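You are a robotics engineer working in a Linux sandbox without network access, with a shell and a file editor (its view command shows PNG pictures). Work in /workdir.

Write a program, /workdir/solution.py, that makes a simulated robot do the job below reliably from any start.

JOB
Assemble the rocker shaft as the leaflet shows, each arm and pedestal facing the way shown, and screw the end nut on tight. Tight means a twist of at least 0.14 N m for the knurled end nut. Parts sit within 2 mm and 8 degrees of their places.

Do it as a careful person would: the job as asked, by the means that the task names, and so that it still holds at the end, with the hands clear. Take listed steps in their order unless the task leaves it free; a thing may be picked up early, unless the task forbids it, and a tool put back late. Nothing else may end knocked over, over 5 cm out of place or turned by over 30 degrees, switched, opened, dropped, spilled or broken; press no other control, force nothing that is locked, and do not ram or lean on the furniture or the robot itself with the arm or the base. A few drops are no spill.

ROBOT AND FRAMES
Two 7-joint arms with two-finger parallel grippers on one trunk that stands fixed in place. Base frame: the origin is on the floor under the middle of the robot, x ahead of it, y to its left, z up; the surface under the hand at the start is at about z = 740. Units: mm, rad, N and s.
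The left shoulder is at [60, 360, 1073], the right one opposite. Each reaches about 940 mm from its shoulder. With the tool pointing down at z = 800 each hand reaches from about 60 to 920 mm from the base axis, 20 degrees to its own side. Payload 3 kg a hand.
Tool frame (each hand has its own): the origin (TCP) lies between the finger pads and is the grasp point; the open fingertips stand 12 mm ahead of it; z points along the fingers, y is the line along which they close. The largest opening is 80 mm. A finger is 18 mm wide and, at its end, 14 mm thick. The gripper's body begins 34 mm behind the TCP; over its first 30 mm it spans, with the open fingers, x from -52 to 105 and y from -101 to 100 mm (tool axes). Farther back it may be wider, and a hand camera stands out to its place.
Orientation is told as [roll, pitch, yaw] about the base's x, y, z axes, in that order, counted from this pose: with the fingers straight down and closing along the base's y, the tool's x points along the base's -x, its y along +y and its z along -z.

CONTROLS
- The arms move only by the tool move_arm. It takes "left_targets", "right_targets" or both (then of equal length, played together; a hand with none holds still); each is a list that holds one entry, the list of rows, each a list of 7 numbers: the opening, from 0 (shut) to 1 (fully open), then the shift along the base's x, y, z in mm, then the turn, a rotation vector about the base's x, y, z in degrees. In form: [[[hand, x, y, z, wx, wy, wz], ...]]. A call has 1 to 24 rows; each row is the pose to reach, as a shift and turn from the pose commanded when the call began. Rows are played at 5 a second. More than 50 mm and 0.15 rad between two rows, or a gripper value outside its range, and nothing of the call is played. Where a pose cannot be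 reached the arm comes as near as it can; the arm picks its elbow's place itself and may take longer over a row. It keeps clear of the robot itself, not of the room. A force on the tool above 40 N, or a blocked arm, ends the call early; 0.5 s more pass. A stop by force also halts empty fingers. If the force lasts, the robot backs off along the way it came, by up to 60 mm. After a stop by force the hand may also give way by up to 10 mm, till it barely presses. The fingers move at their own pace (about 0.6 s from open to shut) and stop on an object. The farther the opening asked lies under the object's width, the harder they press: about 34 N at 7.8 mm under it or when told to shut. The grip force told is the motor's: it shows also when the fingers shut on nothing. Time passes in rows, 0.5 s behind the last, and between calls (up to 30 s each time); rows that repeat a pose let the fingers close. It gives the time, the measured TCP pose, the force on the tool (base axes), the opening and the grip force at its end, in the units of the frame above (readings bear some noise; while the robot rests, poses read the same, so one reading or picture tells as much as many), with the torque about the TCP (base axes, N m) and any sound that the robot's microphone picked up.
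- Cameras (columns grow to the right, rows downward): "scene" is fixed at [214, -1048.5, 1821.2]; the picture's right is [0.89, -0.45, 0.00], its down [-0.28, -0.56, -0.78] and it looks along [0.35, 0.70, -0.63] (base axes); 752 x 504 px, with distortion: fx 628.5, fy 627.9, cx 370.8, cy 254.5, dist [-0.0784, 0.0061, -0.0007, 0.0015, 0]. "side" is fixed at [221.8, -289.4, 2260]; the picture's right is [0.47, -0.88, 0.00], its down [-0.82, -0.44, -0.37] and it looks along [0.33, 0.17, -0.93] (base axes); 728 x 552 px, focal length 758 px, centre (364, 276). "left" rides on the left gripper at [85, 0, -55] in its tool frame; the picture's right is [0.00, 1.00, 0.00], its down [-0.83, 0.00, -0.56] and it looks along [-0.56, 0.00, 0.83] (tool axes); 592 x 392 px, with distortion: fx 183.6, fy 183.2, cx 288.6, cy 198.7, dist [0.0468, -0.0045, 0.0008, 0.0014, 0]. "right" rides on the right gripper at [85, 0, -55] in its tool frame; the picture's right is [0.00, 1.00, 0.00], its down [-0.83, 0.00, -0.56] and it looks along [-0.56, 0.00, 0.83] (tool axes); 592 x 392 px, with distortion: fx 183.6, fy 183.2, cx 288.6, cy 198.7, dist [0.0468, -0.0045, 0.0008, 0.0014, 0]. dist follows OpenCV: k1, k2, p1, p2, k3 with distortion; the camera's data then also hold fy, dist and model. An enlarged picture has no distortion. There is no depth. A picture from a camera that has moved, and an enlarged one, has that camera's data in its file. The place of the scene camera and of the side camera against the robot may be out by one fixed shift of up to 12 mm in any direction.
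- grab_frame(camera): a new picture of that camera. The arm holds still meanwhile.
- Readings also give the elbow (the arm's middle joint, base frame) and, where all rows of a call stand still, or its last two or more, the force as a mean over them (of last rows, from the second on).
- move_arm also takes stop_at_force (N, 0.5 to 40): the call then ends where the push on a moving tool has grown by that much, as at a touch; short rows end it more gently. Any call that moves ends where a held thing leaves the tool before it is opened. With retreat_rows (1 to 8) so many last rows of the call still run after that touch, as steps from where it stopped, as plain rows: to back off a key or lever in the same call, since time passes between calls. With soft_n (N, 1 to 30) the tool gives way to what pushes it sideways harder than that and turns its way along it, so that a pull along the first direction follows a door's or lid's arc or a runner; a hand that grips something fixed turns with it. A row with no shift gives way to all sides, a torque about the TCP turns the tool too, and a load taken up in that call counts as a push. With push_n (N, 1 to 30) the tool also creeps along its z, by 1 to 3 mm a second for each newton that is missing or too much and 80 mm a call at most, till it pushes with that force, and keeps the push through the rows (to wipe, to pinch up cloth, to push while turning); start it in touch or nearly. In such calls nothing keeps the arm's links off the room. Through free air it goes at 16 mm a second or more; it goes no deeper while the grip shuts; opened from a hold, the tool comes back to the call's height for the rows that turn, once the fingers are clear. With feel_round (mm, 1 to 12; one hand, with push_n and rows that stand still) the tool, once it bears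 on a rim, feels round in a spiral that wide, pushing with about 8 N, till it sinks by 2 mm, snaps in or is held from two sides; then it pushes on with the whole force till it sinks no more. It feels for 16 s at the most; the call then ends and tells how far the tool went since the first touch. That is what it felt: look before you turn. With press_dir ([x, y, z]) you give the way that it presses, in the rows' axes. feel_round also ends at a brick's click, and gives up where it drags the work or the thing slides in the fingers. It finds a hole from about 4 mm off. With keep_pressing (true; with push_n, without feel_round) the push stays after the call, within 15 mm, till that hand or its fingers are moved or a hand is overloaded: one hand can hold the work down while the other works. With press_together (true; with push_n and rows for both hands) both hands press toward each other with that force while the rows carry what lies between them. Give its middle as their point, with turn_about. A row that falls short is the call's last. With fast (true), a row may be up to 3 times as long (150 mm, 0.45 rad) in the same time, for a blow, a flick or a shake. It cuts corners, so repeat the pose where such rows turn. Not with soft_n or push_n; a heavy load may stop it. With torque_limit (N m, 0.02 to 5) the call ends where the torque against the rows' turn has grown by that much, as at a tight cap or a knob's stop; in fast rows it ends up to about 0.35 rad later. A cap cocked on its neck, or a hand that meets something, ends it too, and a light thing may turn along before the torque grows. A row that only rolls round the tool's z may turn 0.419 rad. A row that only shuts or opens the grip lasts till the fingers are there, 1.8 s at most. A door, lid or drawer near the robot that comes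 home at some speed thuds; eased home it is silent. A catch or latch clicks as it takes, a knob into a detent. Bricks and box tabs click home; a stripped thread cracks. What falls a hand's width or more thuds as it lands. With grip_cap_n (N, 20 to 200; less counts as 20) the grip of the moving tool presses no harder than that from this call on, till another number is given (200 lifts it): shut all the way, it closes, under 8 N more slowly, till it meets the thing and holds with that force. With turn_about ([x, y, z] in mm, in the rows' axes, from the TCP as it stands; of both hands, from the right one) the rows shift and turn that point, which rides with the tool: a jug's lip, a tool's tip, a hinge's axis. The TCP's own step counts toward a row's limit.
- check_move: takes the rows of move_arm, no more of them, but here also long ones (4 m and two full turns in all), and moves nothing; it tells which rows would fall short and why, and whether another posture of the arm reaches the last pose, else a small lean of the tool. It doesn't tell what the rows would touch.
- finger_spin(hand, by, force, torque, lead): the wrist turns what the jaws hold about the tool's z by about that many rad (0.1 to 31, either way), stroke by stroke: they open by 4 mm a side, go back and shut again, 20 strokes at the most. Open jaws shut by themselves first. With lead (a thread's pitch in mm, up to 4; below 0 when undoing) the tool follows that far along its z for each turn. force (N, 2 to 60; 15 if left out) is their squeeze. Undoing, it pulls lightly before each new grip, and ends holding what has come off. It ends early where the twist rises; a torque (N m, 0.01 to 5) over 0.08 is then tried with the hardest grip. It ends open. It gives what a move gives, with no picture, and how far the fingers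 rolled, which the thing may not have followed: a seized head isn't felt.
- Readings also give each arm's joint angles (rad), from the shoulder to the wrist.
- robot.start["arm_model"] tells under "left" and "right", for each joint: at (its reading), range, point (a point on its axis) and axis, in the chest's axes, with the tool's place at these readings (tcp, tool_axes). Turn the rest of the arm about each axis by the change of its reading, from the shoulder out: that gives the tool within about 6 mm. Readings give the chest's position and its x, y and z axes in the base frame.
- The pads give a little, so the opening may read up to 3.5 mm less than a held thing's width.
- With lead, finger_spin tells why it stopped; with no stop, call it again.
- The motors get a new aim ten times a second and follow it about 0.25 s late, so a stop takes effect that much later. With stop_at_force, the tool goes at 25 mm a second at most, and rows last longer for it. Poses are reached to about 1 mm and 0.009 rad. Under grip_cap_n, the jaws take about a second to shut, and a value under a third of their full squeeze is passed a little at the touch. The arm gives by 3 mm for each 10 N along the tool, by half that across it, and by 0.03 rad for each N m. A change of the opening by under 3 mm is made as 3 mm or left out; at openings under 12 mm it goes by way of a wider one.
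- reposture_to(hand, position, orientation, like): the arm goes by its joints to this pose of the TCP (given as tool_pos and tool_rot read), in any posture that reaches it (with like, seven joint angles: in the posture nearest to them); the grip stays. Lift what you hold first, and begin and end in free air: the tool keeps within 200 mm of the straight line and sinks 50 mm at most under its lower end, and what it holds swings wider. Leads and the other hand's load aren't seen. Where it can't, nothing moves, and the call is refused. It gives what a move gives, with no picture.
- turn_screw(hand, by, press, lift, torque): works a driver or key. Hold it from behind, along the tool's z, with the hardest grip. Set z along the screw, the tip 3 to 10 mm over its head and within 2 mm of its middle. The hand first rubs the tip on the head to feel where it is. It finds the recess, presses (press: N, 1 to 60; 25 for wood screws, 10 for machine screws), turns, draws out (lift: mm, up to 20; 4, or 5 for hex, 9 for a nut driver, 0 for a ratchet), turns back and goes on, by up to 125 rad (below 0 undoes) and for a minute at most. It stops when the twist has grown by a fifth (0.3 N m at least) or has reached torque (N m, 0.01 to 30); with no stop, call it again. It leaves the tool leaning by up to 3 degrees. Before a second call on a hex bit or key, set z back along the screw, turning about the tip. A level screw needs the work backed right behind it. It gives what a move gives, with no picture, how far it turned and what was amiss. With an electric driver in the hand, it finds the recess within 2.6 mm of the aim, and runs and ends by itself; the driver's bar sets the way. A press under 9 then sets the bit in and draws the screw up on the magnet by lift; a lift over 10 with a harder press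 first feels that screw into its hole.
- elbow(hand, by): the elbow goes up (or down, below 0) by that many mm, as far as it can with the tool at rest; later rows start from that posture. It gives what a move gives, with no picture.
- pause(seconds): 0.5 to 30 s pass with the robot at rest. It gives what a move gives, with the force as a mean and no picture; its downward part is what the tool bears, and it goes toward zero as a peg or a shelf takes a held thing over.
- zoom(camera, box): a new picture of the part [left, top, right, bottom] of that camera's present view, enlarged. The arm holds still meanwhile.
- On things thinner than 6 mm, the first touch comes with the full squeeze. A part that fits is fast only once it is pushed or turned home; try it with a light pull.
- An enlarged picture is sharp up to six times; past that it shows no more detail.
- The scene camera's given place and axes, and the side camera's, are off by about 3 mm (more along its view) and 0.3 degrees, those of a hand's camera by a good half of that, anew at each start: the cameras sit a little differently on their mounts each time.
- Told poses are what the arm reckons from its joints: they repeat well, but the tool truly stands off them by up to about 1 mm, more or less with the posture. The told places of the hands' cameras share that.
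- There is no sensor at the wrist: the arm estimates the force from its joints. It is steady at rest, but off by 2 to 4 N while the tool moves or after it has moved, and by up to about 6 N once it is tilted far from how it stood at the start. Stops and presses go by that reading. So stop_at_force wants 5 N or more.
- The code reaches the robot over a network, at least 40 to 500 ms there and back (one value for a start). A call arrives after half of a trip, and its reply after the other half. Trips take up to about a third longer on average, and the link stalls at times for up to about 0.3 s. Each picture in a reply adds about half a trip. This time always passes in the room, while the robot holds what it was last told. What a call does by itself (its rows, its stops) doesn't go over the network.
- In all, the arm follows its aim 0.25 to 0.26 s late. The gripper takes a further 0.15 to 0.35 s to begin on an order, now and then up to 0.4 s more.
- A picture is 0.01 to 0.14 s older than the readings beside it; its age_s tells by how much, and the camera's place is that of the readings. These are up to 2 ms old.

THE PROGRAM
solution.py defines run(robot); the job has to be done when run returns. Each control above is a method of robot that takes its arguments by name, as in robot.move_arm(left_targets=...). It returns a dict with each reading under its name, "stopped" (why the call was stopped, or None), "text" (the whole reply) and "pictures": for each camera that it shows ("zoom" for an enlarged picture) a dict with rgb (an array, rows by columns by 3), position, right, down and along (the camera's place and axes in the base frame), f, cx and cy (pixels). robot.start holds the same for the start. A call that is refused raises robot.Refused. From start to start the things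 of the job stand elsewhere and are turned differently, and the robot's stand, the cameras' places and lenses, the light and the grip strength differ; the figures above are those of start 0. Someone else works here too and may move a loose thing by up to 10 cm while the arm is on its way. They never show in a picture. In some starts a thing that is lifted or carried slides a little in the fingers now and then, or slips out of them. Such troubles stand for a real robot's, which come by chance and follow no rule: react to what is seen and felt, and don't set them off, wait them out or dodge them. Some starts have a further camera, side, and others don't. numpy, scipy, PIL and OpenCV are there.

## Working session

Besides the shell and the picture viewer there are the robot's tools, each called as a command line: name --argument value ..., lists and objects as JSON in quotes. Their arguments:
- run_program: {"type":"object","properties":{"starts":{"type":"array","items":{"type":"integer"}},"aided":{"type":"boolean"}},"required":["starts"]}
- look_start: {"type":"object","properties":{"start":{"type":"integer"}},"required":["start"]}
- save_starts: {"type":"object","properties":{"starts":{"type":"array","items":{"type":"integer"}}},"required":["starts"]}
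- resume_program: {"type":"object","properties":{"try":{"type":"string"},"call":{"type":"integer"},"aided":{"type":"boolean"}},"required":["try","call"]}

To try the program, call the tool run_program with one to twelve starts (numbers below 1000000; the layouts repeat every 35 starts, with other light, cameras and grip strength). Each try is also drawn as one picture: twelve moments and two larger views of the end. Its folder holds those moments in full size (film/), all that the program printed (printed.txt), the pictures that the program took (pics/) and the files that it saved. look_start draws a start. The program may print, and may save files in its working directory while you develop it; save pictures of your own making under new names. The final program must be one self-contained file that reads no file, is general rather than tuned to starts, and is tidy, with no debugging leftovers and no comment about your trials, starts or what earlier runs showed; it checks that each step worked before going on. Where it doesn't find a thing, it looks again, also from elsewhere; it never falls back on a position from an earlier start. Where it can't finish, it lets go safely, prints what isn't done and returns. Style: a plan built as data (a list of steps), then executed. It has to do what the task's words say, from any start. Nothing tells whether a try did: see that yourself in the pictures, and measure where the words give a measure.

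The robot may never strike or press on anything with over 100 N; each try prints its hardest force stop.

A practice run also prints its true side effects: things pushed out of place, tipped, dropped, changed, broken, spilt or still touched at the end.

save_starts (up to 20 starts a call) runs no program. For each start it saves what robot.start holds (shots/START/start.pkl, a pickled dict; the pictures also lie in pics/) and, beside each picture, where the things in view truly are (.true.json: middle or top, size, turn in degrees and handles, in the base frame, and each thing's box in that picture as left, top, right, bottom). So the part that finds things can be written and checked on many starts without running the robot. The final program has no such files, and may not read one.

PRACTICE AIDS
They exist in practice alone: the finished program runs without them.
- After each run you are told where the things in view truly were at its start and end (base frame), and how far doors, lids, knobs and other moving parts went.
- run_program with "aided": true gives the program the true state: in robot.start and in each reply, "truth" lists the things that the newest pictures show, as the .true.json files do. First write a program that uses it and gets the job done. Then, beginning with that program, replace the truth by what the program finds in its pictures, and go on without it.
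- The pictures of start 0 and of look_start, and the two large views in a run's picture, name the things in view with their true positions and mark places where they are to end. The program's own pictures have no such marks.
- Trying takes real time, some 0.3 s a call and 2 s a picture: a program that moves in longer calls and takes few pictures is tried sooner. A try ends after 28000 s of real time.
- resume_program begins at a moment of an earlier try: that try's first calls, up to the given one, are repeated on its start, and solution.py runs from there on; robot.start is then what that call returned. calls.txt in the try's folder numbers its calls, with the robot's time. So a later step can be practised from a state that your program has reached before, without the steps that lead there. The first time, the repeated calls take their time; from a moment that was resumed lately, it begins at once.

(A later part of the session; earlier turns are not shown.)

```bash
cd /workdir; cat src/f_hand.py src/g_job.py
```

```text
# --------------------------------------------------------------------------------------- hands

class Trouble(Exception):
    """Something went wrong that a fresh look may mend."""


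class Hand:
    """One arm with its gripper and its camera."""

    def __init__(self, robot, name):
        self.robot, self.name = robot, name
        self.arm = Kinematics(robot.start["arm_model"][name], robot.start["chest position"])
        self.picture = robot.start["pictures"][name]
        self.mount = np.eye(4)
        self.mount[:3] = np.transpose([(0, 1, 0), (-0.8272, 0, -0.5619), (-0.5619, 0, 0.8272), (85, 0, -55)])
        self.side = np.sign(self.arm.shoulder[1])
        self.rest = tool_frame((400, 520 * self.side, 1100))
        self.opening = OPEN
        self.load = None    # the part that it holds, posed in the tool frame
        self.read(robot.start)

    def read(self, reply):
        name = self.name
        self.pose = tool_frame(reply[f"{name}_tool_pos"], *np.degrees(reply[f"{name}_tool_rot"])[::-1])
        self.width = reply[f"{name}_gripper_width"]
        self.joints = np.array(reply[f"{name}_joint angles"])

    def is_resting(self):
        return gap(self.pose, self.rest) < 20

    def effort(self, poses):
        """A cost for fetching this hand, for turning it and for reaching across the body."""
        turn = np.abs(self.arm.angles(poses)[:, 0] - self.arm.angles(self.pose[None])[0, 0])
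        return 0.7 * self.is_resting() + turn / 200 + np.maximum(-self.side * poses[:, 1, 3] - 100, 0) / 50

    def call(self, control, **arguments):
        """Uses a control of the robot and tells why it stopped early, if it did."""
        try:
            reply = getattr(self.robot, control)(**arguments)
        except self.robot.Refused as refusal:
            raise Trouble(f"{control} was refused: {refusal}") from refusal
        self.read(reply)
        return reply["stopped"]

    def play(self, poses, **options):
        """Goes through the poses and tells why it stopped early, if it did."""
        for first in range(0, len(poses), 20):
            batch = np.array([*poses[first:first + 20]])
            batch = batch[[*range(len(batch)), -1]]
            turns = Rotation.from_matrix(batch[:, :3, :3] @ self.pose[:3, :3].T).as_rotvec(degrees=True)
            rows = np.c_[np.full(len(batch), self.opening / OPEN), (batch - self.pose)[:, :3, 3], turns]
            stopped = self.call("move_arm", **{f"{self.name}_targets": [rows.tolist()]}, **options)
            miss = difference(self.pose, batch[-1])
            if stopped or norm(miss[:3]) > 6 or norm(miss[3:]) > 0.04:
                return stopped or "it fell short"
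        return None

    def follow(self, poses, **options):
        """Goes through poses that lie in free air."""
        stopped = self.play(poses, **options)
        if stopped:
            raise Trouble(f"the {self.name} arm did not get there: {stopped}")

    def go(self, pose, step=40):
        self.follow(self.arm.line(self.pose, pose, step))

    def feel(self, pose, force=10):
        """Goes slowly to a pose, or until it meets something; tells why it stopped early, if it did."""
        return self.play(self.arm.line(self.pose, pose, 4), stop_at_force=force)

    def jaws(self, opening):
        self.opening = min(opening, OPEN)
        self.play([self.pose] * 3)

    def lift_elbow(self):
        """Brings the arm back to the posture that the plans reckon with, if it has strayed from it."""
        joints, reached, _ = self.arm.solve(self.pose[None])
        if reached[0] and np.abs(joints[0] - self.joints).max() > 0.15:
            orientation = np.radians(wrapped(self.arm.angles(self.pose[None])[0, ::-1]))
            self.call("reposture_to", hand=self.name, position=self.pose[:3, 3].tolist(),
                      orientation=orientation.tolist(), like=joints[0].tolist())

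    def zoom(self, window):
        """An enlarged picture and its lens."""
        picture = self.robot.zoom(camera=self.name, box=[int(edge) for edge in window])["pictures"]["zoom"]
        return picture["rgb"], lens_of(picture)

    def window(self, points):
        """The part of the camera's picture that shows the points, as its two corners; or None."""
        local = apply(inverse(self.pose @ self.mount), points)
        local = local[local[:, 2] > 0.4 * norm(local)]
        if not len(local):
            return None
        pixels = cv2.projectPoints(local, np.zeros(3), np.zeros(3), lens_of(self.picture),
                                   np.array(self.picture["dist"]))[0][:, 0]
        size = self.picture["rgb"].shape[1::-1]
        low, high = np.clip([pixels.min(0) - 4, pixels.max(0) + 4], 0, size)
        return (low, high) if (high - low).min() > 16 else None

    def masked(self, view):
        view.hide(gripper(self.width), self.pose, 4)
        return view

    def close_up(self, points):
        """A view of the points."""
        window = self.window(points)
        if window is None:
            raise Trouble(f"the {self.name} camera does not face the work")
        rgb, lens = self.zoom(np.ravel(window))
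        return self.masked(View(rgb, self.pose @ self.mount, lens))

    def overlook(self, area, scale):
        """A view straight down on an area (near, far, right, left), joined from enlarged pictures."""
        camera = self.pose @ self.mount
        points = box(np.linspace(*area[:2], 30), np.linspace(*area[2:], 30), (TABLE,))
        window = self.window(points)
        if window is None:
            raise Trouble(f"the {self.name} camera does not face the table")
        enlarge = min(4.5, scale * norm(points.mean(0) - camera[:3, 3]) / self.picture["f"])
        counts = np.int32(np.ceil(enlarge * (window[1] - window[0]) / self.picture["rgb"].shape[1::-1]))
        size = (window[1] - window[0] - 6) / counts
        tiles = [self.zoom([*(window[0] + size * cell), *(window[0] + size * cell + size + 6)])
                 for cell in np.ndindex(*counts)]
        return self.masked(from_above(tiles, camera, area, scale))

    def calibrate(self):
        """Finds the camera's true place on the gripper from its view of the open jaws."""
        rgb, lens = self.zoom((165, 190, 415, 355))
        view = View(rgb, self.mount, lens)
        view.tone = np.minimum(view.tone, np.percentile(view.tone, 3) + 0.6)
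        jaws, _ = best_of(fit([view], PADS, frame(depth * self.mount[:3, 2]), (2, 2, 2, 0, 0, 0))
                          for depth in range(-10, 11, 2))
        jaws, share = fit([view], PADS, jaws, (1, 1, 1, 0, 0, 0))
        if share > 0.8:
            self.mount = shifted(self.mount, -jaws[:3, 3])


def lens_of(picture):
    return np.array([[picture["f"], 0, picture["cx"]], [0, picture["f"], picture["cy"]], [0, 0, 1]])

# ----------------------------------------------------------------------------------------- job

WORKTOP = (280, 1100, -620, 620)
STACK_FOOT = 34.0       # the height of the lowest seat on the shaft


def around(point, reach):
    return point[0] - reach, point[0] + reach, point[1] - reach, point[1] + reach


class Job:
    """What is known of the table, and the things that the robot does there."""

    def __init__(self, robot, parts):
        self.hands = [Hand(robot, name) for name in HANDS]
        self.wanted = [KINDS[name] for name in parts]
        self.stand = None
        self.cards, self.pegs = [], []
        self.loose, self.stack = [], []
        self.fresh = []     # the parts that the last close look showed
        self.clues = []     # places where a part went missing

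    # --- knowing where things are

    def fixtures(self):
        return [(STAND, self.stand), *self.cards, *((part.kind.shape, part.pose) for part in self.stack)]

    def room(self, without=None):
        return Room(self.fixtures() + [(PEG, pose) for pose in self.pegs]
                    + [(part.kind.shape, part.pose) for part in self.loose if part is not without])

    def known(self, kind):
        return [part for part in self.loose if part.kind is kind]

    def note(self, view, keep=lambda part: True):
        """Takes in what a view from above shows of the loose parts, and gives those that it shows."""
        for shape, pose in self.fixtures():
            view.hide(shape, pose, 3 * view.scale(pose[:3, 3]))
        found, bare = find_parts(view)
        found = [part for part in found if keep(part)]

        def is_gone(part):
            middle = apply(part.pose, circle(9, part.kind.height / 2))
            return sample(bare, view.project(middle)[None]).mean() > 0.7

        self.loose = [part for part in self.loose
                      if not is_gone(part) and all(gap(part.pose, new.pose) > 21 for new in found)] + found
        for part in found:
            if part.pose[2, 3] > TABLE + 12:
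                self.pegs = [peg for peg in self.pegs if gap(peg, part.pose) > 35] + [part.pose]
        return found

    def look_over(self, point):
        """Looks at the table round a point from high up, wherever a hand can get a view of it."""
        room = self.room()
        place = cheapest(lookout(room, hand, point, (1000, 1050)) for hand in self.hands)
        if place:
            self.travel(place.hand, place.pose)
            self.note(place.hand.overlook(around(point, 200), 1.6),
                      lambda part: np.abs(part.pose[:2, 3] - point[:2]).max() < 160)

    def search(self, is_found):
        """Looks over the table from place after place until what is missing has been found."""
        behind = apply(self.stand, ((110, -60, 0), (110, 60, 0), (40, -300, 0), (30, 300, 0)))
        ahead = grid((540, 390), (0, -300, 300), (TABLE,))
        places, self.clues = [*self.clues, *behind, *ahead], []
        for point in places:
            if not is_found():
                self.look_over(point)

    def look_before(self, way):
        """Looks closely at a part, if it can be done from over the place where the hand will touch it."""
        hand, point, room = way.hand, way.part.pose[:3, 3], self.room()
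        hand.opening = way.opening
        poses = np.array([shifted(way.pose, lift * UP) for lift in (60, 90, 130, 180, 240)])
        good = room.shows(poses @ hand.mount, point) & (room.check(hand.arm, poses, way.opening)[0] > TIGHT)
        place = Lookout(0, hand, poses[good][0]) if good.any() else lookout(room, hand, point, (880, 940, 1000))
        place = place or cheapest(lookout(room, other, point, (940, 1000, 1050)) for other in self.hands)
        self.loose = [part for part in self.loose if place or part is not way.part]
        if place:
            self.travel(place.hand, place.pose)
            self.fresh = self.note(place.hand.overlook(around(point, 100), 2.5),
                                   lambda part: gap(part.pose, way.part.pose) < 55)
            self.loose = [part for part in self.loose if part is not way.part]
        if not any(part.kind is way.part.kind for part in self.fresh):
            self.look_over(point)

    def stand_view(self, hand, yaw=0):
        """A view of the whole shaft from before it."""
        self.travel(hand, self.stand @ frame(yaw=yaw) @ tool_frame((-75, 0, SAFE_Z - TABLE)))
        return hand.close_up(apply(self.stand, box((-45, 45), (-65, 65), (20, TIP + 10))))

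    # --- moving about

    def travel(self, hand, goal, to_shaft=False):
        """Brings a hand to a pose by a clear route, with the other hand out of the way."""
        for other in self.hands:
            if other is not hand and goal is not hand.rest and not other.is_resting():
                self.travel(other, other.rest)
        room = self.room()
        load = hand.load and load_balls(hand.load.kind.shape, hand.load.pose)
        opening = max(hand.opening, hand.width)
        route = room.route(hand.arm, hand.pose, goal, opening, load, self.stand if to_shaft else None)
        if route is None:
            raise Trouble(f"the {hand.name} hand has no clear route")
        for leg in (route, hand.arm.line(route[-1], goal, 30)):
            tight = room.check(hand.arm, leg, opening, load)[0] < TIGHT
            for poses in np.split(np.arange(len(leg)), np.flatnonzero(np.diff(tight)) + 1):
                hand.follow(leg[poses], **({"stop_at_force": 15} if tight[poses[0]] else {}))
            if leg is route and not hand.load and hand.pose[2, 3] > SAFE_Z - 5:
                hand.lift_elbow()

    # --- choosing what to do

    def seat(self):
        """The height of the next seat on the shaft."""
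        return STACK_FOOT + sum(part.kind.height for part in self.stack)

    def to_shaft(self, room, part):
        """The best grasp that brings a part straight to the shaft; or None."""
        is_nut = part.kind.shape is NUT
        heights = [TIP] if is_nut else [z for z in (168, 172, 175, 178) if z > self.seat() + 1] or [self.seat() + 2]
        yaw, z = grid((0,) if part.kind.facing else range(0, 360, 30), heights).T
        targets = np.array([self.stand @ frame((0, 0, height), turn) for turn, height in zip(yaw, z)])
        return cheapest(transfer(room, grasps(room, hand, part, (0,) if is_nut else PITCHES), targets,
                                 (z - z.min()) / 5) for hand in self.hands)

    def free_places(self):
        """Poses on the open table before the stand where a part can be set down, and their costs."""
        middle = apply(self.stand, (-170, 0, 0))
        points = grid(range(420, int(middle[0]) + 50, 20), range(-400, 401, 20), (TABLE,))
        taken = np.array([part.pose for part in self.loose] + self.pegs + [self.stand])[:, :3, 3]
        crowding = np.maximum(100 - norm((points[:, None] - taken)[..., :2]).min(1), 0)
        costs = crowding / 5 + norm(points - middle) / 200
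        best = [np.argmin(costs + np.maximum(side * points[:, 1], 0)) for side in (-1, 0, 1)]
        return np.array([frame(points[i], yaw) for i in best for yaw in range(0, 360, 30)]), np.repeat(costs[best], 12)

    def aside(self, room, part):
        """The best grasp that brings a part out to the open table; or None."""
        targets, costs = self.free_places()
        best = cheapest(transfer(room, grasps(room, hand, part, rough=True), targets, costs - costs.min())
                        for hand in self.hands)
        return best

    def remedy(self, stuck):
        """The best next thing to do about parts that are hard to take; or None."""
        room = self.room()
        lift = cheapest(self.aside(room, part) for part in stuck)
        if lift and lift.cost < EASY + 3:
            return lift
        neighbours = [part for part in self.loose if part not in stuck and not part.kind.perch
                      and part.pose[0, 3] > self.stand[0, 3] - 30 and min(gap(part.pose, it.pose) for it in stuck) < 130]
        return (cheapest(self.aside(room, part) for part in neighbours)
                or cheapest([lift and replace(lift, cost=lift.cost + 2),
                             *(best_slide(self.room(part), self.hands, part, self.stand)
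                               for part in stuck if part.kind.spots)]))

    def confirmed(self, choose):
        """The way that choose() gives once its part has just been seen from close by."""
        self.fresh = []
        for _ in range(8):
            way = choose()
            if way is None or way.part in self.fresh:
                return way
            self.look_before(way)
        raise Trouble("the part is not where it was seen")

    # --- handling

    def take(self, grasp):
        hand = grasp.hand
        hand.opening = grasp.opening
        self.travel(hand, shifted(grasp.pose, 30 * UP))
        if hand.feel(grasp.pose):
            raise Trouble(f"the fingers met something on their way to the {grasp.part.kind.name}")
        hand.jaws(0)
        if abs(hand.width + 1 - grasp.width) > 4:
            hand.jaws(grasp.opening)
            raise Trouble(f"the jaws did not shut on the {grasp.part.kind.name}")
        self.loose.remove(grasp.part)
        hand.load = Part(grasp.part.kind, grasp.held)
        hand.follow(hand.arm.line(hand.pose, shifted(grasp.pose, 30 * UP), 5), stop_at_force=15)

    def look_at_load(self, hand):
        """Finds how the part truly sits in the fingers."""
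        shape = hand.load.kind.shape.moved(hand.load.pose)
        view = hand.close_up(apply(hand.pose, np.vstack([shape.corners(frame(shift)) for shift in box(*[(-6, 6)] * 3)])))
        pose, share = fit([view], shape, hand.pose, (1.5, 0.3, 1.5, 1, 4, 3))
        if share > 0.4:
            hand.load.pose = inverse(hand.pose) @ pose @ hand.load.pose

    def let_go(self, hand):
        hand.load = None
        hand.jaws(hand.width + 6)

    def set_down(self, hand, target):
        kind, drop = hand.load.kind, target @ inverse(hand.load.pose)
        self.travel(hand, shifted(drop, 25 * UP))
        hand.feel(shifted(drop, -1.5 * UP), 7)
        if hand.width < 5 or hand.pose[2, 3] > drop[2, 3] + 8:
            raise Trouble(f"the {kind.name} did not reach the table")
        self.let_go(hand)
        hand.jaws(hand.width + 10)
        hand.go(shifted(hand.pose, 30 * UP), 10)
        self.loose.append(Part(kind, target))

    def slide(self, way):
        hand = way.hand
        hand.opening = way.opening
        self.travel(hand, shifted(way.pose, 15 * UP))
        touched = hand.feel(shifted(way.pose, -5 * UP), 7)
        if hand.pose[2, 3] > way.pose[2, 3] + 7:
            raise Trouble(f"the hand met something on its way to the {way.part.kind.name}")
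        start = shifted(hand.pose, -1.5 * bool(touched) * UP)
        hand.play([start, *hand.arm.line(start, shifted(start, way.shift), 4)], stop_at_force=16)
        way.part.pose = shifted(way.part.pose, (hand.pose - start)[:3, 3] * (1, 1, 0))
        hand.feel(shifted(hand.pose, 15 * UP), 15)

    def carry_out(self, way):
        if isinstance(way, Slide):
            self.slide(way)
        else:
            self.take(way)
            self.set_down(way.hand, way.target)

    def pick_up(self, kind):
        """Takes a part of this kind so that it can go on the shaft, first making room if need be."""
        def choose():
            self.search(lambda: self.known(kind))
            if not self.known(kind):
                raise Trouble(f"no {kind.name} is to be seen")
            room = self.room()
            direct = cheapest(self.to_shaft(room, part) for part in self.known(kind))
            if direct and (direct.cost < EASY + 6 or kind.perch or patience == 0):
                return direct
            return self.remedy(self.known(kind)) or direct

        for patience in range(5, -1, -1):
            way = self.confirmed(choose)
            if way is None:
                break
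            if isinstance(way, Grasp) and gap(way.target, self.stand) < 1:
                self.take(way)
                return way
            self.carry_out(way)
        raise Trouble(f"the {kind.name} lies where no hand can take it")

    def lower_on_shaft(self, hand, target, enough):
        """Lowers the held part over the shaft, at least until its lower end is at that height."""
        above = self.stand @ frame((0, 0, TIP + 10), heading(inverse(self.stand) @ target))
        self.travel(hand, above @ inverse(hand.load.pose), to_shaft=True)
        for _ in range(3):
            self.look_at_load(hand)
            hand.go(above @ inverse(hand.load.pose), 5)
            hand.feel(target @ inverse(hand.load.pose))
            if hand.width < 5:
                raise Trouble(f"the {hand.load.kind.name} slipped from the fingers")
            if (hand.pose @ hand.load.pose)[2, 3] < TABLE + enough:
                return
            hand.go(above @ inverse(hand.load.pose), 5)
        raise Trouble(f"the {hand.load.kind.name} does not go on the shaft")

    # --- the steps of the plan

    def survey(self):
        """Finds the stand, the cards and the parts."""
        for hand in self.hands:
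            hand.go(tool_frame((520, 240 * hand.side, 1120)))
            hand.calibrate()
        views = [hand.overlook(WORKTOP, 1.2) for hand in self.hands]
        self.stand = find_stand(views)
        if self.stand is None:
            raise Trouble("the stand is not to be seen")
        for view in views:
            view.hide(STAND, self.stand, 3)
        poses = [find_card(views, card, self.stand) for card in CARDS]
        self.cards = [(card.bulk(), pose) for card, pose in zip(CARDS, poses) if pose is not None]
        for view in views:
            self.note(view)
        views = [self.stand_view(hand, -35 * hand.side) for hand in self.hands]
        self.stand, _ = fit(views, STAND, self.stand, (3, 3, 0, 0, 0, 1))
        self.search(lambda: all(len(self.known(kind)) >= self.wanted.count(kind) for kind in KINDS.values()))

    def make_room(self):
        """Brings out the parts that lie too close behind the stand, while the shaft is still bare."""
        def choose():
            room = Room(self.fixtures() + [(ARM, self.stand @ frame((0, 0, z))) for z in (37, 125)]
                        + [(PEG, pose) for pose in self.pegs] + [(part.kind.shape, part.pose) for part in self.loose])
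            behind = [part for part in self.loose if part.pose[0, 3] > self.stand[0, 3] + 30 and not part.kind.perch]
            ways = [self.to_shaft(room, part) for part in behind]
            stuck = [part for part, way in zip(behind, ways) if way is None or way.cost > EASY + 3]
            return self.remedy(stuck) if stuck else None

        for _ in range(15):
            way = self.confirmed(choose)
            if way is None:
                return
            self.carry_out(way)

    def thread(self, name):
        kind = KINDS[name]
        grasp = self.pick_up(kind)
        hand = grasp.hand
        self.lower_on_shaft(hand, grasp.target, max(SHOULDER - 3, self.seat() + 5))
        self.let_go(hand)
        hand.go(raised(hand.pose, SAFE_Z - 20), 15)
        self.stack.append(Part(kind, self.stand @ frame((0, 0, self.seat()))))
        self.stand_view(hand)

    def screw_on(self, name):
        kind = KINDS[name]
        grasp = self.pick_up(kind)
        hand = grasp.hand
        self.lower_on_shaft(hand, shifted(grasp.target, -12 * UP), TIP - 3)
        hand.load = None
        for _ in range(6):
            stopped = hand.call("finger_spin", hand=hand.name, by=25, force=15, torque=0.25, lead=1.25)
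            if stopped:
                break
        hand.opening = hand.width
        hand.go(raised(hand.pose, SAFE_Z - 20), 15)
        self.stack.append(Part(kind, self.stand @ frame((0, 0, self.seat()))))
        self.stand_view(hand)

    def withdraw(self):
        for hand in self.hands:
            self.travel(hand, hand.rest)

    def recover(self):
        """After a mishap: frees the hands and lifts them clear."""
        for hand in self.hands:
            if hand.load and hand.width < 5:
                self.clues.append(np.r_[hand.pose[:2, 3], TABLE])
                hand.load = None
            hand.feel(shifted(hand.pose, 10 * UP), 20)
            hand.play(hand.arm.line(hand.pose, raised(hand.pose, SAFE_Z), 20), stop_at_force=20)
            if hand.load:
                room, (targets, costs) = self.room(), self.free_places()
                costs = costs + room.cost(hand.arm, targets @ inverse(hand.load.pose), hand.width + 16)
                self.set_down(hand, targets[costs.argmin()])


# ---------------------------------------------------------------------------------------- plan

STACK = ["washer", "red arm", "pedestal", "blue arm", "washer", "spring",
         "washer", "blue arm", "pedestal", "red arm", "washer"]
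PLAN = [
    (Job.survey,),
    (Job.make_room,),
    *((Job.thread, name) for name in STACK),
    (Job.screw_on, "end nut"),
    (Job.withdraw,)]
ATTEMPTS = 6


def run(robot):
    job = Job(robot, STACK + ["end nut"])
    for number, (action, *arguments) in enumerate(PLAN):
        for attempt in range(ATTEMPTS):
            try:
                if attempt:
                    job.recover()
                action(job, *arguments)
                break
            except Trouble as trouble:
                print(action.__name__, *arguments, "-", trouble)
        else:
            print("Not done:", ", ".join(" ".join([step[0].__name__, *step[1:]]) for step in PLAN[number:]))
            return
    print("Done.")
```

```bash
cd /workdir; cat dev/hook.py dev/lib.py dev/world.py dev/t10.py dev/aid.py dev/build.py dev/t18.py dev/t19.py dev/e10.py; ls runs shots | head -80
```

```text
# ---- dev hooks: log to log.txt, keep data for offline work
import pickle as _pk, time as _tm, traceback as _tb
_LOG=open('log.txt','w'); _S={'t':0,'truth':{},'n':0,'calls':0}; _DATA=[]
_NAME={'shaft washer':'washer','red rocker arm':'red arm','blue rocker arm':'blue arm','shaft pedestal':'pedestal','spacer spring':'spring','knurled end nut':'end nut'}
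def _log(*a): print('%4.0f c%d'%(_S['t'],_S['calls']),*a,file=_LOG,flush=True)
def _p(T):
    a=Rotation.from_matrix(T[:3,:3]*((-1,1,-1) if T[2,2]<0 else 1)).as_euler('ZYX',degrees=True)
    return '(%.1f,%.1f,%.1f|%.0f,%.0f,%.0f)'%(*T[:3,3],*a)
def _truth():
    out=[]
    for t in _S['truth']:
        if t['name'] in _NAME:
            k=_NAME[t['name']]; o={'red arm':(6.3,2.2),'blue arm':(6.3,2.2),'pedestal':(0,-8)}.get(k,(0,0)); a=np.radians(t['yaw'])
            c=np.array(t['centre'][:2])+[o[0]*np.cos(a)-o[1]*np.sin(a),o[0]*np.sin(a)+o[1]*np.cos(a)]
            out.append((k,frame((*c,t['foot_top_z'][0]),t['yaw']+90)))
    return out
class _R:
    def __init__(s,r): s.r=r; s.start=r.start; s.Refused=r.Refused
    def __getattr__(s,n):
        def f(**k):
            _S['calls']+=1; r=getattr(s.r,n)(**k); _S['t']=r.get('t',_S['t']); _S['last']=r
            if n=='zoom':
                T=r.get('truth') or []; _S['truth']=T['things'] if isinstance(T,dict) else T; _S['seen']=_S.get('seen',[])+list(_S['truth'])
            if r['stopped']: _log('   stop:',n,r['stopped'][:110],r.get('left_force'),r.get('right_force'))
            if n in('finger_spin','reposture_to'): _log('  ',n,[l[:200] for l in r['text'].split('\n') if not l.startswith(('left','right','chest','t:'))])
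            for l in r['text'].split('\n'):
                if 'sound' in l or 'thud' in l or 'crack' in l: _log('   heard:',l[:120])
            return r
        return f
def _wrap(cls,name,before=None,after=None):
    f=getattr(cls,name)
    def g(s,*a,**k):
        if before: before(s,*a,**k)
        r=f(s,*a,**k)
        if after: after(r,s,*a,**k)
        return r
    g.__name__=name; setattr(cls,name,g)
def _cmp(p):
    _S['truth']=_S.get('seen',[]); T=_truth()
    if not T: return ''
    k,q=min(T,key=lambda x:gap(x[1],p.pose)); e=(p.pose-q)[:3,3]
    return 'err(%.1f,%.1f,%.0f|%.0f)%s'%(*e,wrapped(heading(p.pose)-heading(q))*p.kind.facing,'' if k==p.kind.name else ' IS '+k)
def _save(tag,view,**k):
    _S['n']+=1; n='v%03d_%s'%(_S['n'],tag)
    cv2.imwrite(n+'.jpg',(np.exp(view.tone)-10).clip(0,255).astype(np.uint8)[...,::-1],[cv2.IMWRITE_JPEG_QUALITY,96])
    _DATA.append(dict(name=n,camera=view.camera,lens=view.lens,clear=np.packbits(view.clear),truth=[t for t in _S.get('seen',[])],**k)); return n
def _noted(r,s,v,*a,**k):
    _log('  saw',_S['v'],*[f'{p.kind.name}{_p(p.pose)}{_cmp(p)}' for p in r]); _S['seen']=[]
def _pre_note(s,v,*a,**k): _S['v']=_save('top',v,stand=s.stand,cards=[c[1] for c in s.cards],stack=[(p.kind.name,p.pose) for p in s.stack])
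_wrap(Job,'note',_pre_note,_noted)
_wrap(Job,'take',lambda s,g:_log('TAKE',g.part.kind.name,g.hand.name,_p(g.pose),'open',g.opening,'cost %.1f'%g.cost,'to',_p(g.target@inverse(g.held))),lambda r,s,g:_log('  width',g.hand.width))
_wrap(Job,'slide',lambda s,w:_log('SLIDE',w.part.kind.name,w.hand.name,_p(w.pose),w.shift.round(),'cost %.1f clear %.0f'%(w.cost,s.room(w.part).check(w.hand.arm,w.pose[None],80)[0][0])))
_wrap(Job,'look_over',lambda s,p:_log('look_over',np.round(p)))
_wrap(Job,'recover',lambda s:_log('RECOVER',[_p(h.pose) for h in s.hands]))
def _pre_load(s,h): _S['held']=h.load.pose.copy()
def _post_load(r,s,h):
    d=difference(np.eye(4),h.load.pose@inverse(_S['held']))
    _log('  load',_save('load',_S['close'],tool=h.pose,held=_S['held'],kind=h.load.kind.name,stand=s.stand),d[:3].round(1),np.degrees(d[3:]).round(1),'share %.2f'%_S['share'])
_wrap(Job,'look_at_load',_pre_load,_post_load)
_wrap(Hand,'close_up',None,lambda r,*a:_S.update(close=r))
_wrap(Job,'let_go',lambda s,h:_log('  let go',_p(h.pose),_p(h.pose@h.load.pose),'F',_S['last'].get(h.name+'_force')))
_wrap(Job,'stand_view',None,lambda r,s,h,*a:_log('  stand view',_save('stand',r,stand=s.stand,stack=[(p.kind.name,p.pose) for p in s.stack])))
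_fit=fit
def fit(*a):
    r=_fit(*a); _S['share']=r[1]; return r
_wrap(Job,'make_room',lambda s:_log('stand',_p(s.stand),'cards',[_p(c[1]) for c in s.cards],len(s.loose)))
PLAN=[(getattr(Job,a.__name__),*r) for a,*r in PLAN]
_run=run; _print=print
def print(*a,**k):
    if 'file' not in k: _log('PRINT',*a); a=[str(x)[:150] for x in a]
    _print(*a,**k)
def run(robot):
    t=_tm.time()
    try: _run(_R(robot))
    finally: _pk.dump(_DATA,open('data.pkl','wb')); _print('real %.0f s'%(_tm.time()-t))
import glob,json,sys,time,pickle,os
sys.path.insert(0,'/workdir/dev')
def source(upto='z'):
    return '\n\n'.join(open(f).read() for f in sorted(glob.glob('/workdir/src/*.py')) if os.path.basename(f)[0]<=upto)
open('/tmp/all.py','w').write(source())
exec(compile(source(),'/tmp/all.py','exec'))
from sheet import sheet
from PIL import Image
def loadpic(p):
    d=json.load(open(p+'.json'))
    d['rgb']=np.array(Image.open(p+'.png').convert('RGB'))
    return d
def cam_of(d):
    c=np.eye(4); c[:3]=np.transpose([d[k] for k in ('right','down','along','position')]); return c
def lens_of(d): return np.array([[d['f'],0,d['cx']],[0,d['f'],d['cy']],[0,0,1.]])
def view_of(d):
    v=View(d['rgb'],cam_of(d),lens_of(d)); return v
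def rgb_of(view): return (np.exp(view.tone)-10).clip(0,255).astype(np.uint8)
def draw(view,items,k=1,img=None,gain=1):
    im=rgb_of(view) if img is None else img
    im=(im*float(gain)).clip(0,255).astype(np.uint8)
    im=cv2.resize(im,None,fx=k,fy=k,interpolation=cv2.INTER_CUBIC)
    for it in items:
        shape,pose=it[:2]; col=it[2] if len(it)>2 else (0,255,0)
        p,n=outline(view,shape,pose,4/k)
        for u,v in (view.project(apply(pose,p))+0.5)*k-0.5: cv2.circle(im,(int(round(u)),int(round(v))),0 if k<2 else 1,col,-1)
    return im
def crop(im,view,P,half,k=1):
    u,v=((view.project(np.array(P,float))+.5)*k).astype(int); h=int(half*view.scale(np.array(P,float))*k)
    return cv2.getRectSubPix(im,(2*h,2*h),(float(u),float(v)))
def saved(run):
    D=pickle.load(open(run+'/data.pkl','rb'))
    for d in D:
        d['run']=run
    return D
def saved_view(d):
    rgb=cv2.imread(d['run']+'/'+d['name']+'.jpg')[...,::-1].astype(np.float32)
    v=View(rgb,d['camera'],d['lens']); v.tone=np.log(rgb+10)
    v.clear=np.unpackbits(d['clear'])[:rgb.shape[0]*rgb.shape[1]].reshape(rgb.shape[:2])>0
    return v
from t5 import *
CP=pickle.load(open('/workdir/dev/cards.pkl','rb'))
def world(l):
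    st=pickle.load(open(f'/workdir/shots/{l}/start.pkl','rb'))
    H=[NS(name=h,arm=Kinematics(st['arm_model'][h],st['chest position']),mount=M,effort=lambda p:0) for h in HANDS]
    stand=frame((*ST[l],740)); P=[Part(KINDS[k],frame(c,y)) for k,c,y in truth.true_parts(l)]
    x,y,w=CP[l][0]
    cards=[(CARDS[0].bulk(),frame((x-8,y,740),w,29.4)),(CARDS[1].bulk(),frame((ST[l][0]+178,ST[l][1]-265,740),0,20.8))]
    return H,stand,cards,P
from world import *
def plot(l,stand,cards,P,pegs):
    im=np.full((420,560,3),255,np.uint8)
    for shape,pose,col in [(STAND,stand,(0,120,0))]+[(*x,(200,160,60)) for x in pegs]+[(c.foot(),x[1],(0,0,0)) for c,x in zip(CARDS,cards)]+[(p.kind.shape,p.pose,(200,0,0)) for p in P]:
        for s in shape.solids:
            q=apply(pose,s)[:,:2]-ST[l]; cv2.polylines(im,[cv2.convexHull(np.int32(np.c_[280-q[:,1],260-q[:,0]]))],True,col)
    cv2.putText(im,f'L{l} {ST[l]}',(5,410),0,.5,(0,0,0)); cv2.imwrite(f'/tmp/w{l}.png',im[...,::-1])
def sim(l):
    H,stand,cards,P=world(l); t=time.time()
    pegs=[(PEG,p.pose) for p in P if p.kind.perch]
    stack=[(ARM,stand@frame((0,0,z))) for z in (37,77,125)]
    room=lambda p,st=[]:Room([(STAND,stand)]+cards+st+pegs+[(q.kind.shape,q.pose) for q in P if q is not p])
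    def direct(p):
        nut=p.kind.name=='end nut'; r=room(None,stack)
        T=np.array([stand@frame((0,0,z),y) for y in ([0] if p.kind.facing else range(0,360,30)) for z in ((195,) if nut else (172,178))])
        return cheapest(transfer(r,grasps(r,h,p,(0,) if nut else PITCHES),T,0) for h in H)
    def move(p):
        T=np.array([frame((480,0,800),y) for y in range(0,360,30)]); r=room(None)
        return cheapest(transfer(r,grasps(r,h,p,rough=True),T,0) for h in H)
    log=''; stuck=list(P); rel=lambda p:f'{p.kind.name[:3]}{(p.pose[:2,3]-ST[l]).round().astype(int).tolist()}'.replace(' ','')
    slid=[]
    for it in range(12):
        stuck=[p for p in stuck if (lambda d:d is None or d.cost>EASY)(direct(p))]
        if not stuck: break
        m=cheapest(move(p) for p in stuck)
        if not m or m.cost>12+4*(m.part in slid):
            near=[p for p in P if not p.kind.perch and p not in stuck and min(gap(p.pose,q.pose) for q in stuck)<130]
            n=cheapest(move(p) for p in near)
            s=None if n else cheapest(best_slide(room(p),H,p,stand) for p in stuck if p.kind.spots)
            if n: m=n
            elif s and (not m or s.cost<m.cost+2):
                p=s.part; log+=f' SLIDE {rel(p)}{s.hand.name[0]}cl{room(p).check(s.hand.arm,s.pose[None],80)[0][0]:.0f}'; p.pose=shifted(p.pose,s.shift); slid.append(p); continue
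        if not m: log+=f' STUCK {[rel(p) for p in stuck]}'; plot(l,stand,cards,P,pegs); break
        p=m.part; a=m.hand.arm.angles(m.pose[None])[0].round()
        log+=f' MOVE {rel(p)}{m.hand.name[0]}{a[1:].astype(int).tolist()}c{m.cost:.0f}'; P.remove(p)
        if p in stuck: stuck.remove(p)
    if log: print(l,log.replace(', ',','),round(time.time()-t),flush=True)
for l in map(int,sys.argv[1:]): sim(l)
NAME={'shaft washer':'washer','red rocker arm':'red arm','blue rocker arm':'blue arm','shaft pedestal':'pedestal','spacer spring':'spring','knurled end nut':'end nut'}
def true_parts(robot):
    out={}
    for cam in ('scene','left','right'):
        T=robot.grab_frame(camera=cam)['truth']; T=T['things'] if isinstance(T,dict) else T
        for t in T:
            if t['name'] in NAME:
                k=NAME[t['name']]; o={'red arm':(6.3,2.2),'blue arm':(6.3,2.2),'pedestal':(0,-8)}.get(k,(0,0)); a=np.radians(t['yaw'])
                c=np.array(t['centre'][:2])+[o[0]*np.cos(a)-o[1]*np.sin(a),o[0]*np.sin(a)+o[1]*np.cos(a)]
                out[tuple(t['centre'])]=(Part(KINDS[k],frame((*c,t['foot_top_z'][0]),t['yaw']+90)),t['foot_top_z'][1]-t['foot_top_z'][0])
    return list(out.values())
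import glob,os,sys
fs=sorted(glob.glob('/workdir/src/*.py'))
s='\n'.join(open(f).read().rstrip('\n')+'\n' for f in fs)
for e in sys.argv[1:]: s+='\n\n'+open(e).read()
open('/workdir/solution.py','w').write(s)
from lib import *
from multiprocessing import Pool
import collections
NAME={'shaft washer':'washer','red rocker arm':'red arm','blue rocker arm':'blue arm','shaft pedestal':'pedestal','spacer spring':'spring','knurled end nut':'end nut'}
def prep(d):
    v=saved_view(d)
    if not d.get('levelled'):
        D=saved(d['run']); ref=saved_view(D[0 if d['camera'][1,3]>0 else 1]); ref.hide(STAND,d['stand'],4)
        for c,p in zip(CARDS,d['cards']): ref.hide(c.bulk(),p,4)
        v.hide(TOWER,d['stand'],3*v.table_scale())
        for c,p in zip(CARDS,d['cards']): v.hide(c.bulk(),p,3*v.table_scale())
        for k,p in d['stack']: v.hide(KINDS[k].shape,p,3*v.table_scale())
        w=v.tone[v.clear&~v.silhouette(PLATE,d['stand'])]
        v.tone=v.tone-np.median(w,axis=0); level_out(v)
    return v
def work(d):
    v=prep(d); clear=v.clear.copy(); t0=time.time()
    parts,_=find_parts(v,d['stand']); out=[]; T=[]
    truth=d['truth']
    if d['name'][:4]=='v002': truth=saved(d['run'])[0]['truth']
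    for t in truth:
        if t['name'] in NAME and all(norm(np.subtract(t['centre'],u['centre']))>3 for u in T): T.append(t)
    used=set()
    for t in T:
        P=np.array(t['centre']); k=NAME[t['name']]
        if P[2]>770: continue
        vis=sample(clear,v.project(circle(16,P[2],*P[:2]))[None]).mean(); dist=norm(P-v.camera[:3,3])
        c=lambda p:apply(p.pose,{'red arm':(-2.2,6.3,9),'blue arm':(-2.2,6.3,9),'pedestal':(8,0,11)}.get(p.kind.name,(0,0,p.kind.height/2)))
        near=[p for p in parts if norm(c(p)[:2]-P[:2])<20]
        if not near:
            if vis>0.95: out.append(('miss',k,t['tilt'],dist,P,None))
            continue
        p=min(near,key=lambda p:norm(c(p)[:2]-P[:2])); used.add(id(p)); tl=min(t['tilt'],180-t['tilt']) if KINDS[k].two_faced else t['tilt']
        r='kind' if p.kind.name!=k else 'rest' if abs(p.kind.upset(p.pose)-tl)>20 or abs(c(p)[2]-P[2])>4 else 'off' if norm(c(p)[:2]-P[:2])>6 else 'ok'
        if r=='ok' and p.kind.facing and t['tilt']==0 and abs(wrapped(heading(p.pose)-t['yaw']-90))>6: r='yaw'
        out.append((r,k,t['tilt'],dist,P,p))
    for p in parts:
        if id(p) not in used: out.append(('false',p.kind.name,0,norm(p.pose[:3,3]-v.camera[:3,3]),p.kind.middle(p.pose),p))
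    res=[]
    for r,k,tl,dist,P,p in out:
        im=None
        if r!='ok':
            raw=saved_view(d); raw.clear=clear; im=rgb_of(raw); im[~clear]//=2
            im=crop(draw(raw,[(p.kind.shape,p.pose)] if p else [],2,im,1.3),raw,P,50,2)
        res.append((r,k,tl,dist,d['run'][-3:]+d['name'][:4],im,p and (p.kind.name,round(p.kind.upset(p.pose)))))
    return res,time.time()-t0
if __name__=='__main__':
    D=[]
    for pat in sys.argv[1:]:
        for run in sorted(glob.glob('../runs/'+pat)): D+=[d for d in saved(run)[:55] if d['name'][5:] in('top','close','far')]
    with Pool(2) as p: O=p.map(work,D,1)
    R=sum((o[0] for o in O),[]); print(len(D),'views, mean time',np.mean([o[1] for o in O]))
    for near in(1,0): print('near' if near else 'far',dict(collections.Counter(r[0] for r in R if (r[3]<400)==near)))
    B=sorted([r for r in R if r[0]!='ok'],key=lambda r:r[3])
    pickle.dump(B,open('/tmp/bad.pkl','wb'))
    B=B[:50]; sheet([r[5] for r in B],'/tmp/a.png',10,200,[f'{r[4]} {r[0]} {r[1]} t{r[2]}\nd{r[3]:.0f} {r[6]}' for r in B])
from t18 import *
def get(run,name): return [d for d in saved(glob.glob('../runs/'+run)[0]) if d['name'][:4]==name][0]
def stat(v,pts,tag):
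    t=sample(v.tone,v.project(pts)[None])[0]; l=t[:,1]; r=t[:,0]-l; b=t[:,2]-l
    print(tag,*['%s %.2f/%.2f/%.2f'%(n,*np.percentile(a,(10,50,90))) for n,a in(('light',l),('red',r),('blue',b))])
d=get('013_*63','v039'); v=prep(d); stat(v,circle(11,743,500,0),'glint washer')
d=get('016_*85','v015'); v=prep(d); 
for t in d['truth']:
    if 'washer' in t['name'] and 'rack' not in t['name']: stat(v,circle(11,758,*t['centre'][:2]),'washer')
for run,n in(('016_*77','v020'),('016_*77','v011'),('016_*82','v007'),('016_*82','v006'),('016_*104','v001'),('016_*73','v001')):
    d=get(run,n); v=prep(d); P=apply(d['stand'],grid(range(-52,-22,3),range(-66,67,3),(8,))); P=P[sample(v.clear,v.project(P)[None])[0]>.99]
    stat(v,P,'plate')
    for t in d['truth']:
        if 'spring' in t['name'] and t['centre'][2]>755: stat(v,grid(range(-8,9),range(-8,9),(8,))+t['centre'],' spring on plate')
    if n=='v007':
        raw=saved_view(d); im=draw(raw,[(Shape([cylinder(7,(8,13),x,y) for x in(-43,51) for y in(-58,58)]+[box((-29,-20),(-4,4),(14,22))]),d['stand'])],2,gain=1.5); Image.fromarray(im).save('/tmp/b.png')
# arms: margin between upright and flipped
def margin(d):
    v=prep(d); m=colour_masks(v); out=[]; done=[]
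    for t in d['truth']:
        if 'arm' in t['name'] and t['tilt'] in(0,180) and t['centre'][2]<751 and t['centre'] not in done:
            P=np.array(t['centre']); done.append(t['centre']); kind=KINDS[NAME[t['name']]]
            if sample(v.clear,v.project(circle(40,P[2],*P[:2]))[None]).mean()<0.99 or norm(P-v.camera[:3,3])>400: continue
            c=v.project(P); sc=v.table_scale(); w=tuple(slice(max(0,int(a-70*sc)),int(a+70*sc)) for a in c[::-1]); u=v.cut(w)
            mask=(m['thing']|widened(widened(m[kind.colour],15*sc),-15*sc))[w]; r=[]
            for rest in kind.rests()[:2]:
                sh=kind.shape.moved(rest)
                pose,f=best_of(match(u,mask,sh,frame((*P[:2],740),y),12) for y in range(0,360,12))
                pose,s=fit([u],sh,pose,(2,2,0,0,0,5)); f2=match(u,mask,sh,pose,1)[1]
                p=pose@rest; paint=m[kind.colour][w]
                pr=lambda mk,pts: sample(mk,u.project(apply(p,pts))[None]).mean()
                r.append((f,f2,s,pr(mask,box((-15,-12.5),(-28,-27,-26),(10,))),pr(paint,box((-8.5,-7.5),(-29,-27,-25),(13,))),pr(paint,box((-2,0),(39,41,43),(15,)))-pr(paint,box((5,6.5),(39,41,43),(15,)))))
            out.append((t['tilt'],norm(P-v.camera[:3,3]),np.subtract(*r)))
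    return out
D=[]
for run in sorted(glob.glob('../runs/016_*')): D+=[d for d in saved(run) if d['name'][5:] in('close','far')]
with Pool(2) as p: R=sum(p.map(margin,D),[])
np.set_printoptions(precision=2,suppress=True)
for tl in(0,180):
    for near in(1,0):
        A=np.array([r[2] for r in R if r[0]==tl and (r[1]<250)==near]); print(tl,near,len(A),'min',A.min(0),'med',np.median(A,0),'max',A.max(0))
def run(robot):
    robot=_R(robot); job=Job(robot,STACK+["end nut"]); rng=np.random.default_rng(int(robot.start['left_tool_pos'][0]*10))
    def truth_parts():
        _S['truth']=_S['all']; return [Part(KINDS[k],p) for k,p in _truth()]
    def see(hand,point,tag):
        _S['seen']=[]; v=hand.overlook(around(point,100),2.5); _save(tag,v,stand=job.stand,cards=[c[1] for c in job.cards],stack=[],point=point); return v
    try:
        _f=Job.search; Job.search=lambda *a:None
        job.survey(); _log('stand',_p(job.stand),'cards',[_p(c[1]) for c in job.cards],len(job.loose))
        T=[]
        for d in _DATA:
            for t in d['truth']:
                if all(norm(np.subtract(t['centre'],u['centre']))>5 for u in T): T.append(t)
        _S['all']=T; job.loose=truth_parts()
        names=['spring','end nut','pedestal','red arm','washer','blue arm']
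        for n in names:
            for part in job.known(KINDS[n])[:1]:
                room=job.room(); way=job.to_shaft(room,part) or job.aside(room,part)
                try:
                    if not way:
                        pl=cheapest(lookout(room,h,part.pose[:3,3],(940,1000)) for h in job.hands)
                        if pl: job.travel(pl.hand,pl.pose); see(pl.hand,part.pose[:3,3],'close')
                        continue
                    hand,point=way.hand,part.pose[:3,3]; hand.opening=way.opening
                    poses=np.array([shifted(way.pose,l*UP) for l in (60,90,130,180,240)])
                    good=room.shows(poses@hand.mount,point)&(room.check(hand.arm,poses,way.opening)[0]>TIGHT)
                    pl=Lookout(0,hand,poses[good][0]) if good.any() else lookout(room,hand,point,(880,940,1000))
                    job.travel(pl.hand,pl.pose); see(pl.hand,point,'close')
                    if way.cost>15: continue
                    job.take(way)
                    tg,c=job.free_places(); drop=tg@inverse(hand.load.pose); c=c+job.room().cost(hand.arm,drop,60)+hand.effort(drop)
                    h=rng.choice([50,110,210]); d=nudged(shifted(drop[c.argmin()],h*UP),np.r_[0,0,0,rng.normal(size=2)*0.06,0])
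                    job.travel(hand,d); job.let_go(hand); hand.jaws(50)
                    P=tg[c.argmin()][:3,3]
                    pl=lookout(job.room(),hand,P,(1000,)); job.travel(hand,pl.pose); _S['seen']=[]
                    v=hand.overlook(around(P,200),1.6); _save('far',v,stand=job.stand,cards=[c[1] for c in job.cards],stack=[])
                    new=[t for t in _S['seen'] if _NAME.get(t['name'])==n and all(norm(np.subtract(t['centre'],u['centre']))>5 for u in T)]
                    _log('DROP',n,h,[(np.round(np.subtract(t['centre'],P)),{k:t[k] for k in t if k not in('name','centre','box')}) for t in new[:1]])
                    if new:
                        T.append(new[0]); P=np.r_[new[0]['centre'][:2],TABLE]; job.loose.append(Part(part.kind,frame(P)))
                        pl=lookout(job.room(),hand,P,(860,940)); job.travel(hand,pl.pose); see(hand,P,'close')
                except (Trouble,AttributeError) as e:
                    _log('TROUBLE',e)
                    for h in job.hands:
                        h.load=None; h.jaws(60); h.play(h.arm.line(h.pose,raised(h.pose,SAFE_Z),20),stop_at_force=20)
    finally: _pk.dump(_DATA,open('data.pkl','wb'))
runs:
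003_start0
004_start0
005_start0
006_start0
007_start0
008_start35
008_start36
008_start37
008_start38
008_start39
008_start40
008_start41
008_start42
008_start43
008_start44
008_start45
008_start46
009_start28
010_start34
011_start28
012_start50
013_start50
013_start57
013_start63
014_start63
015_start63
016_start104
016_start71
016_start72
016_start73
016_start75
016_start77
016_start79
016_start82
016_start85
016_start88
016_start92
016_start98

shots:
0
1
10
11
12
13
14
15
16
17
18
19
2
20
21
22
23
24
25
26
27
28
29
3
30
31
32
33
34
4
5
6
7
8
9
```

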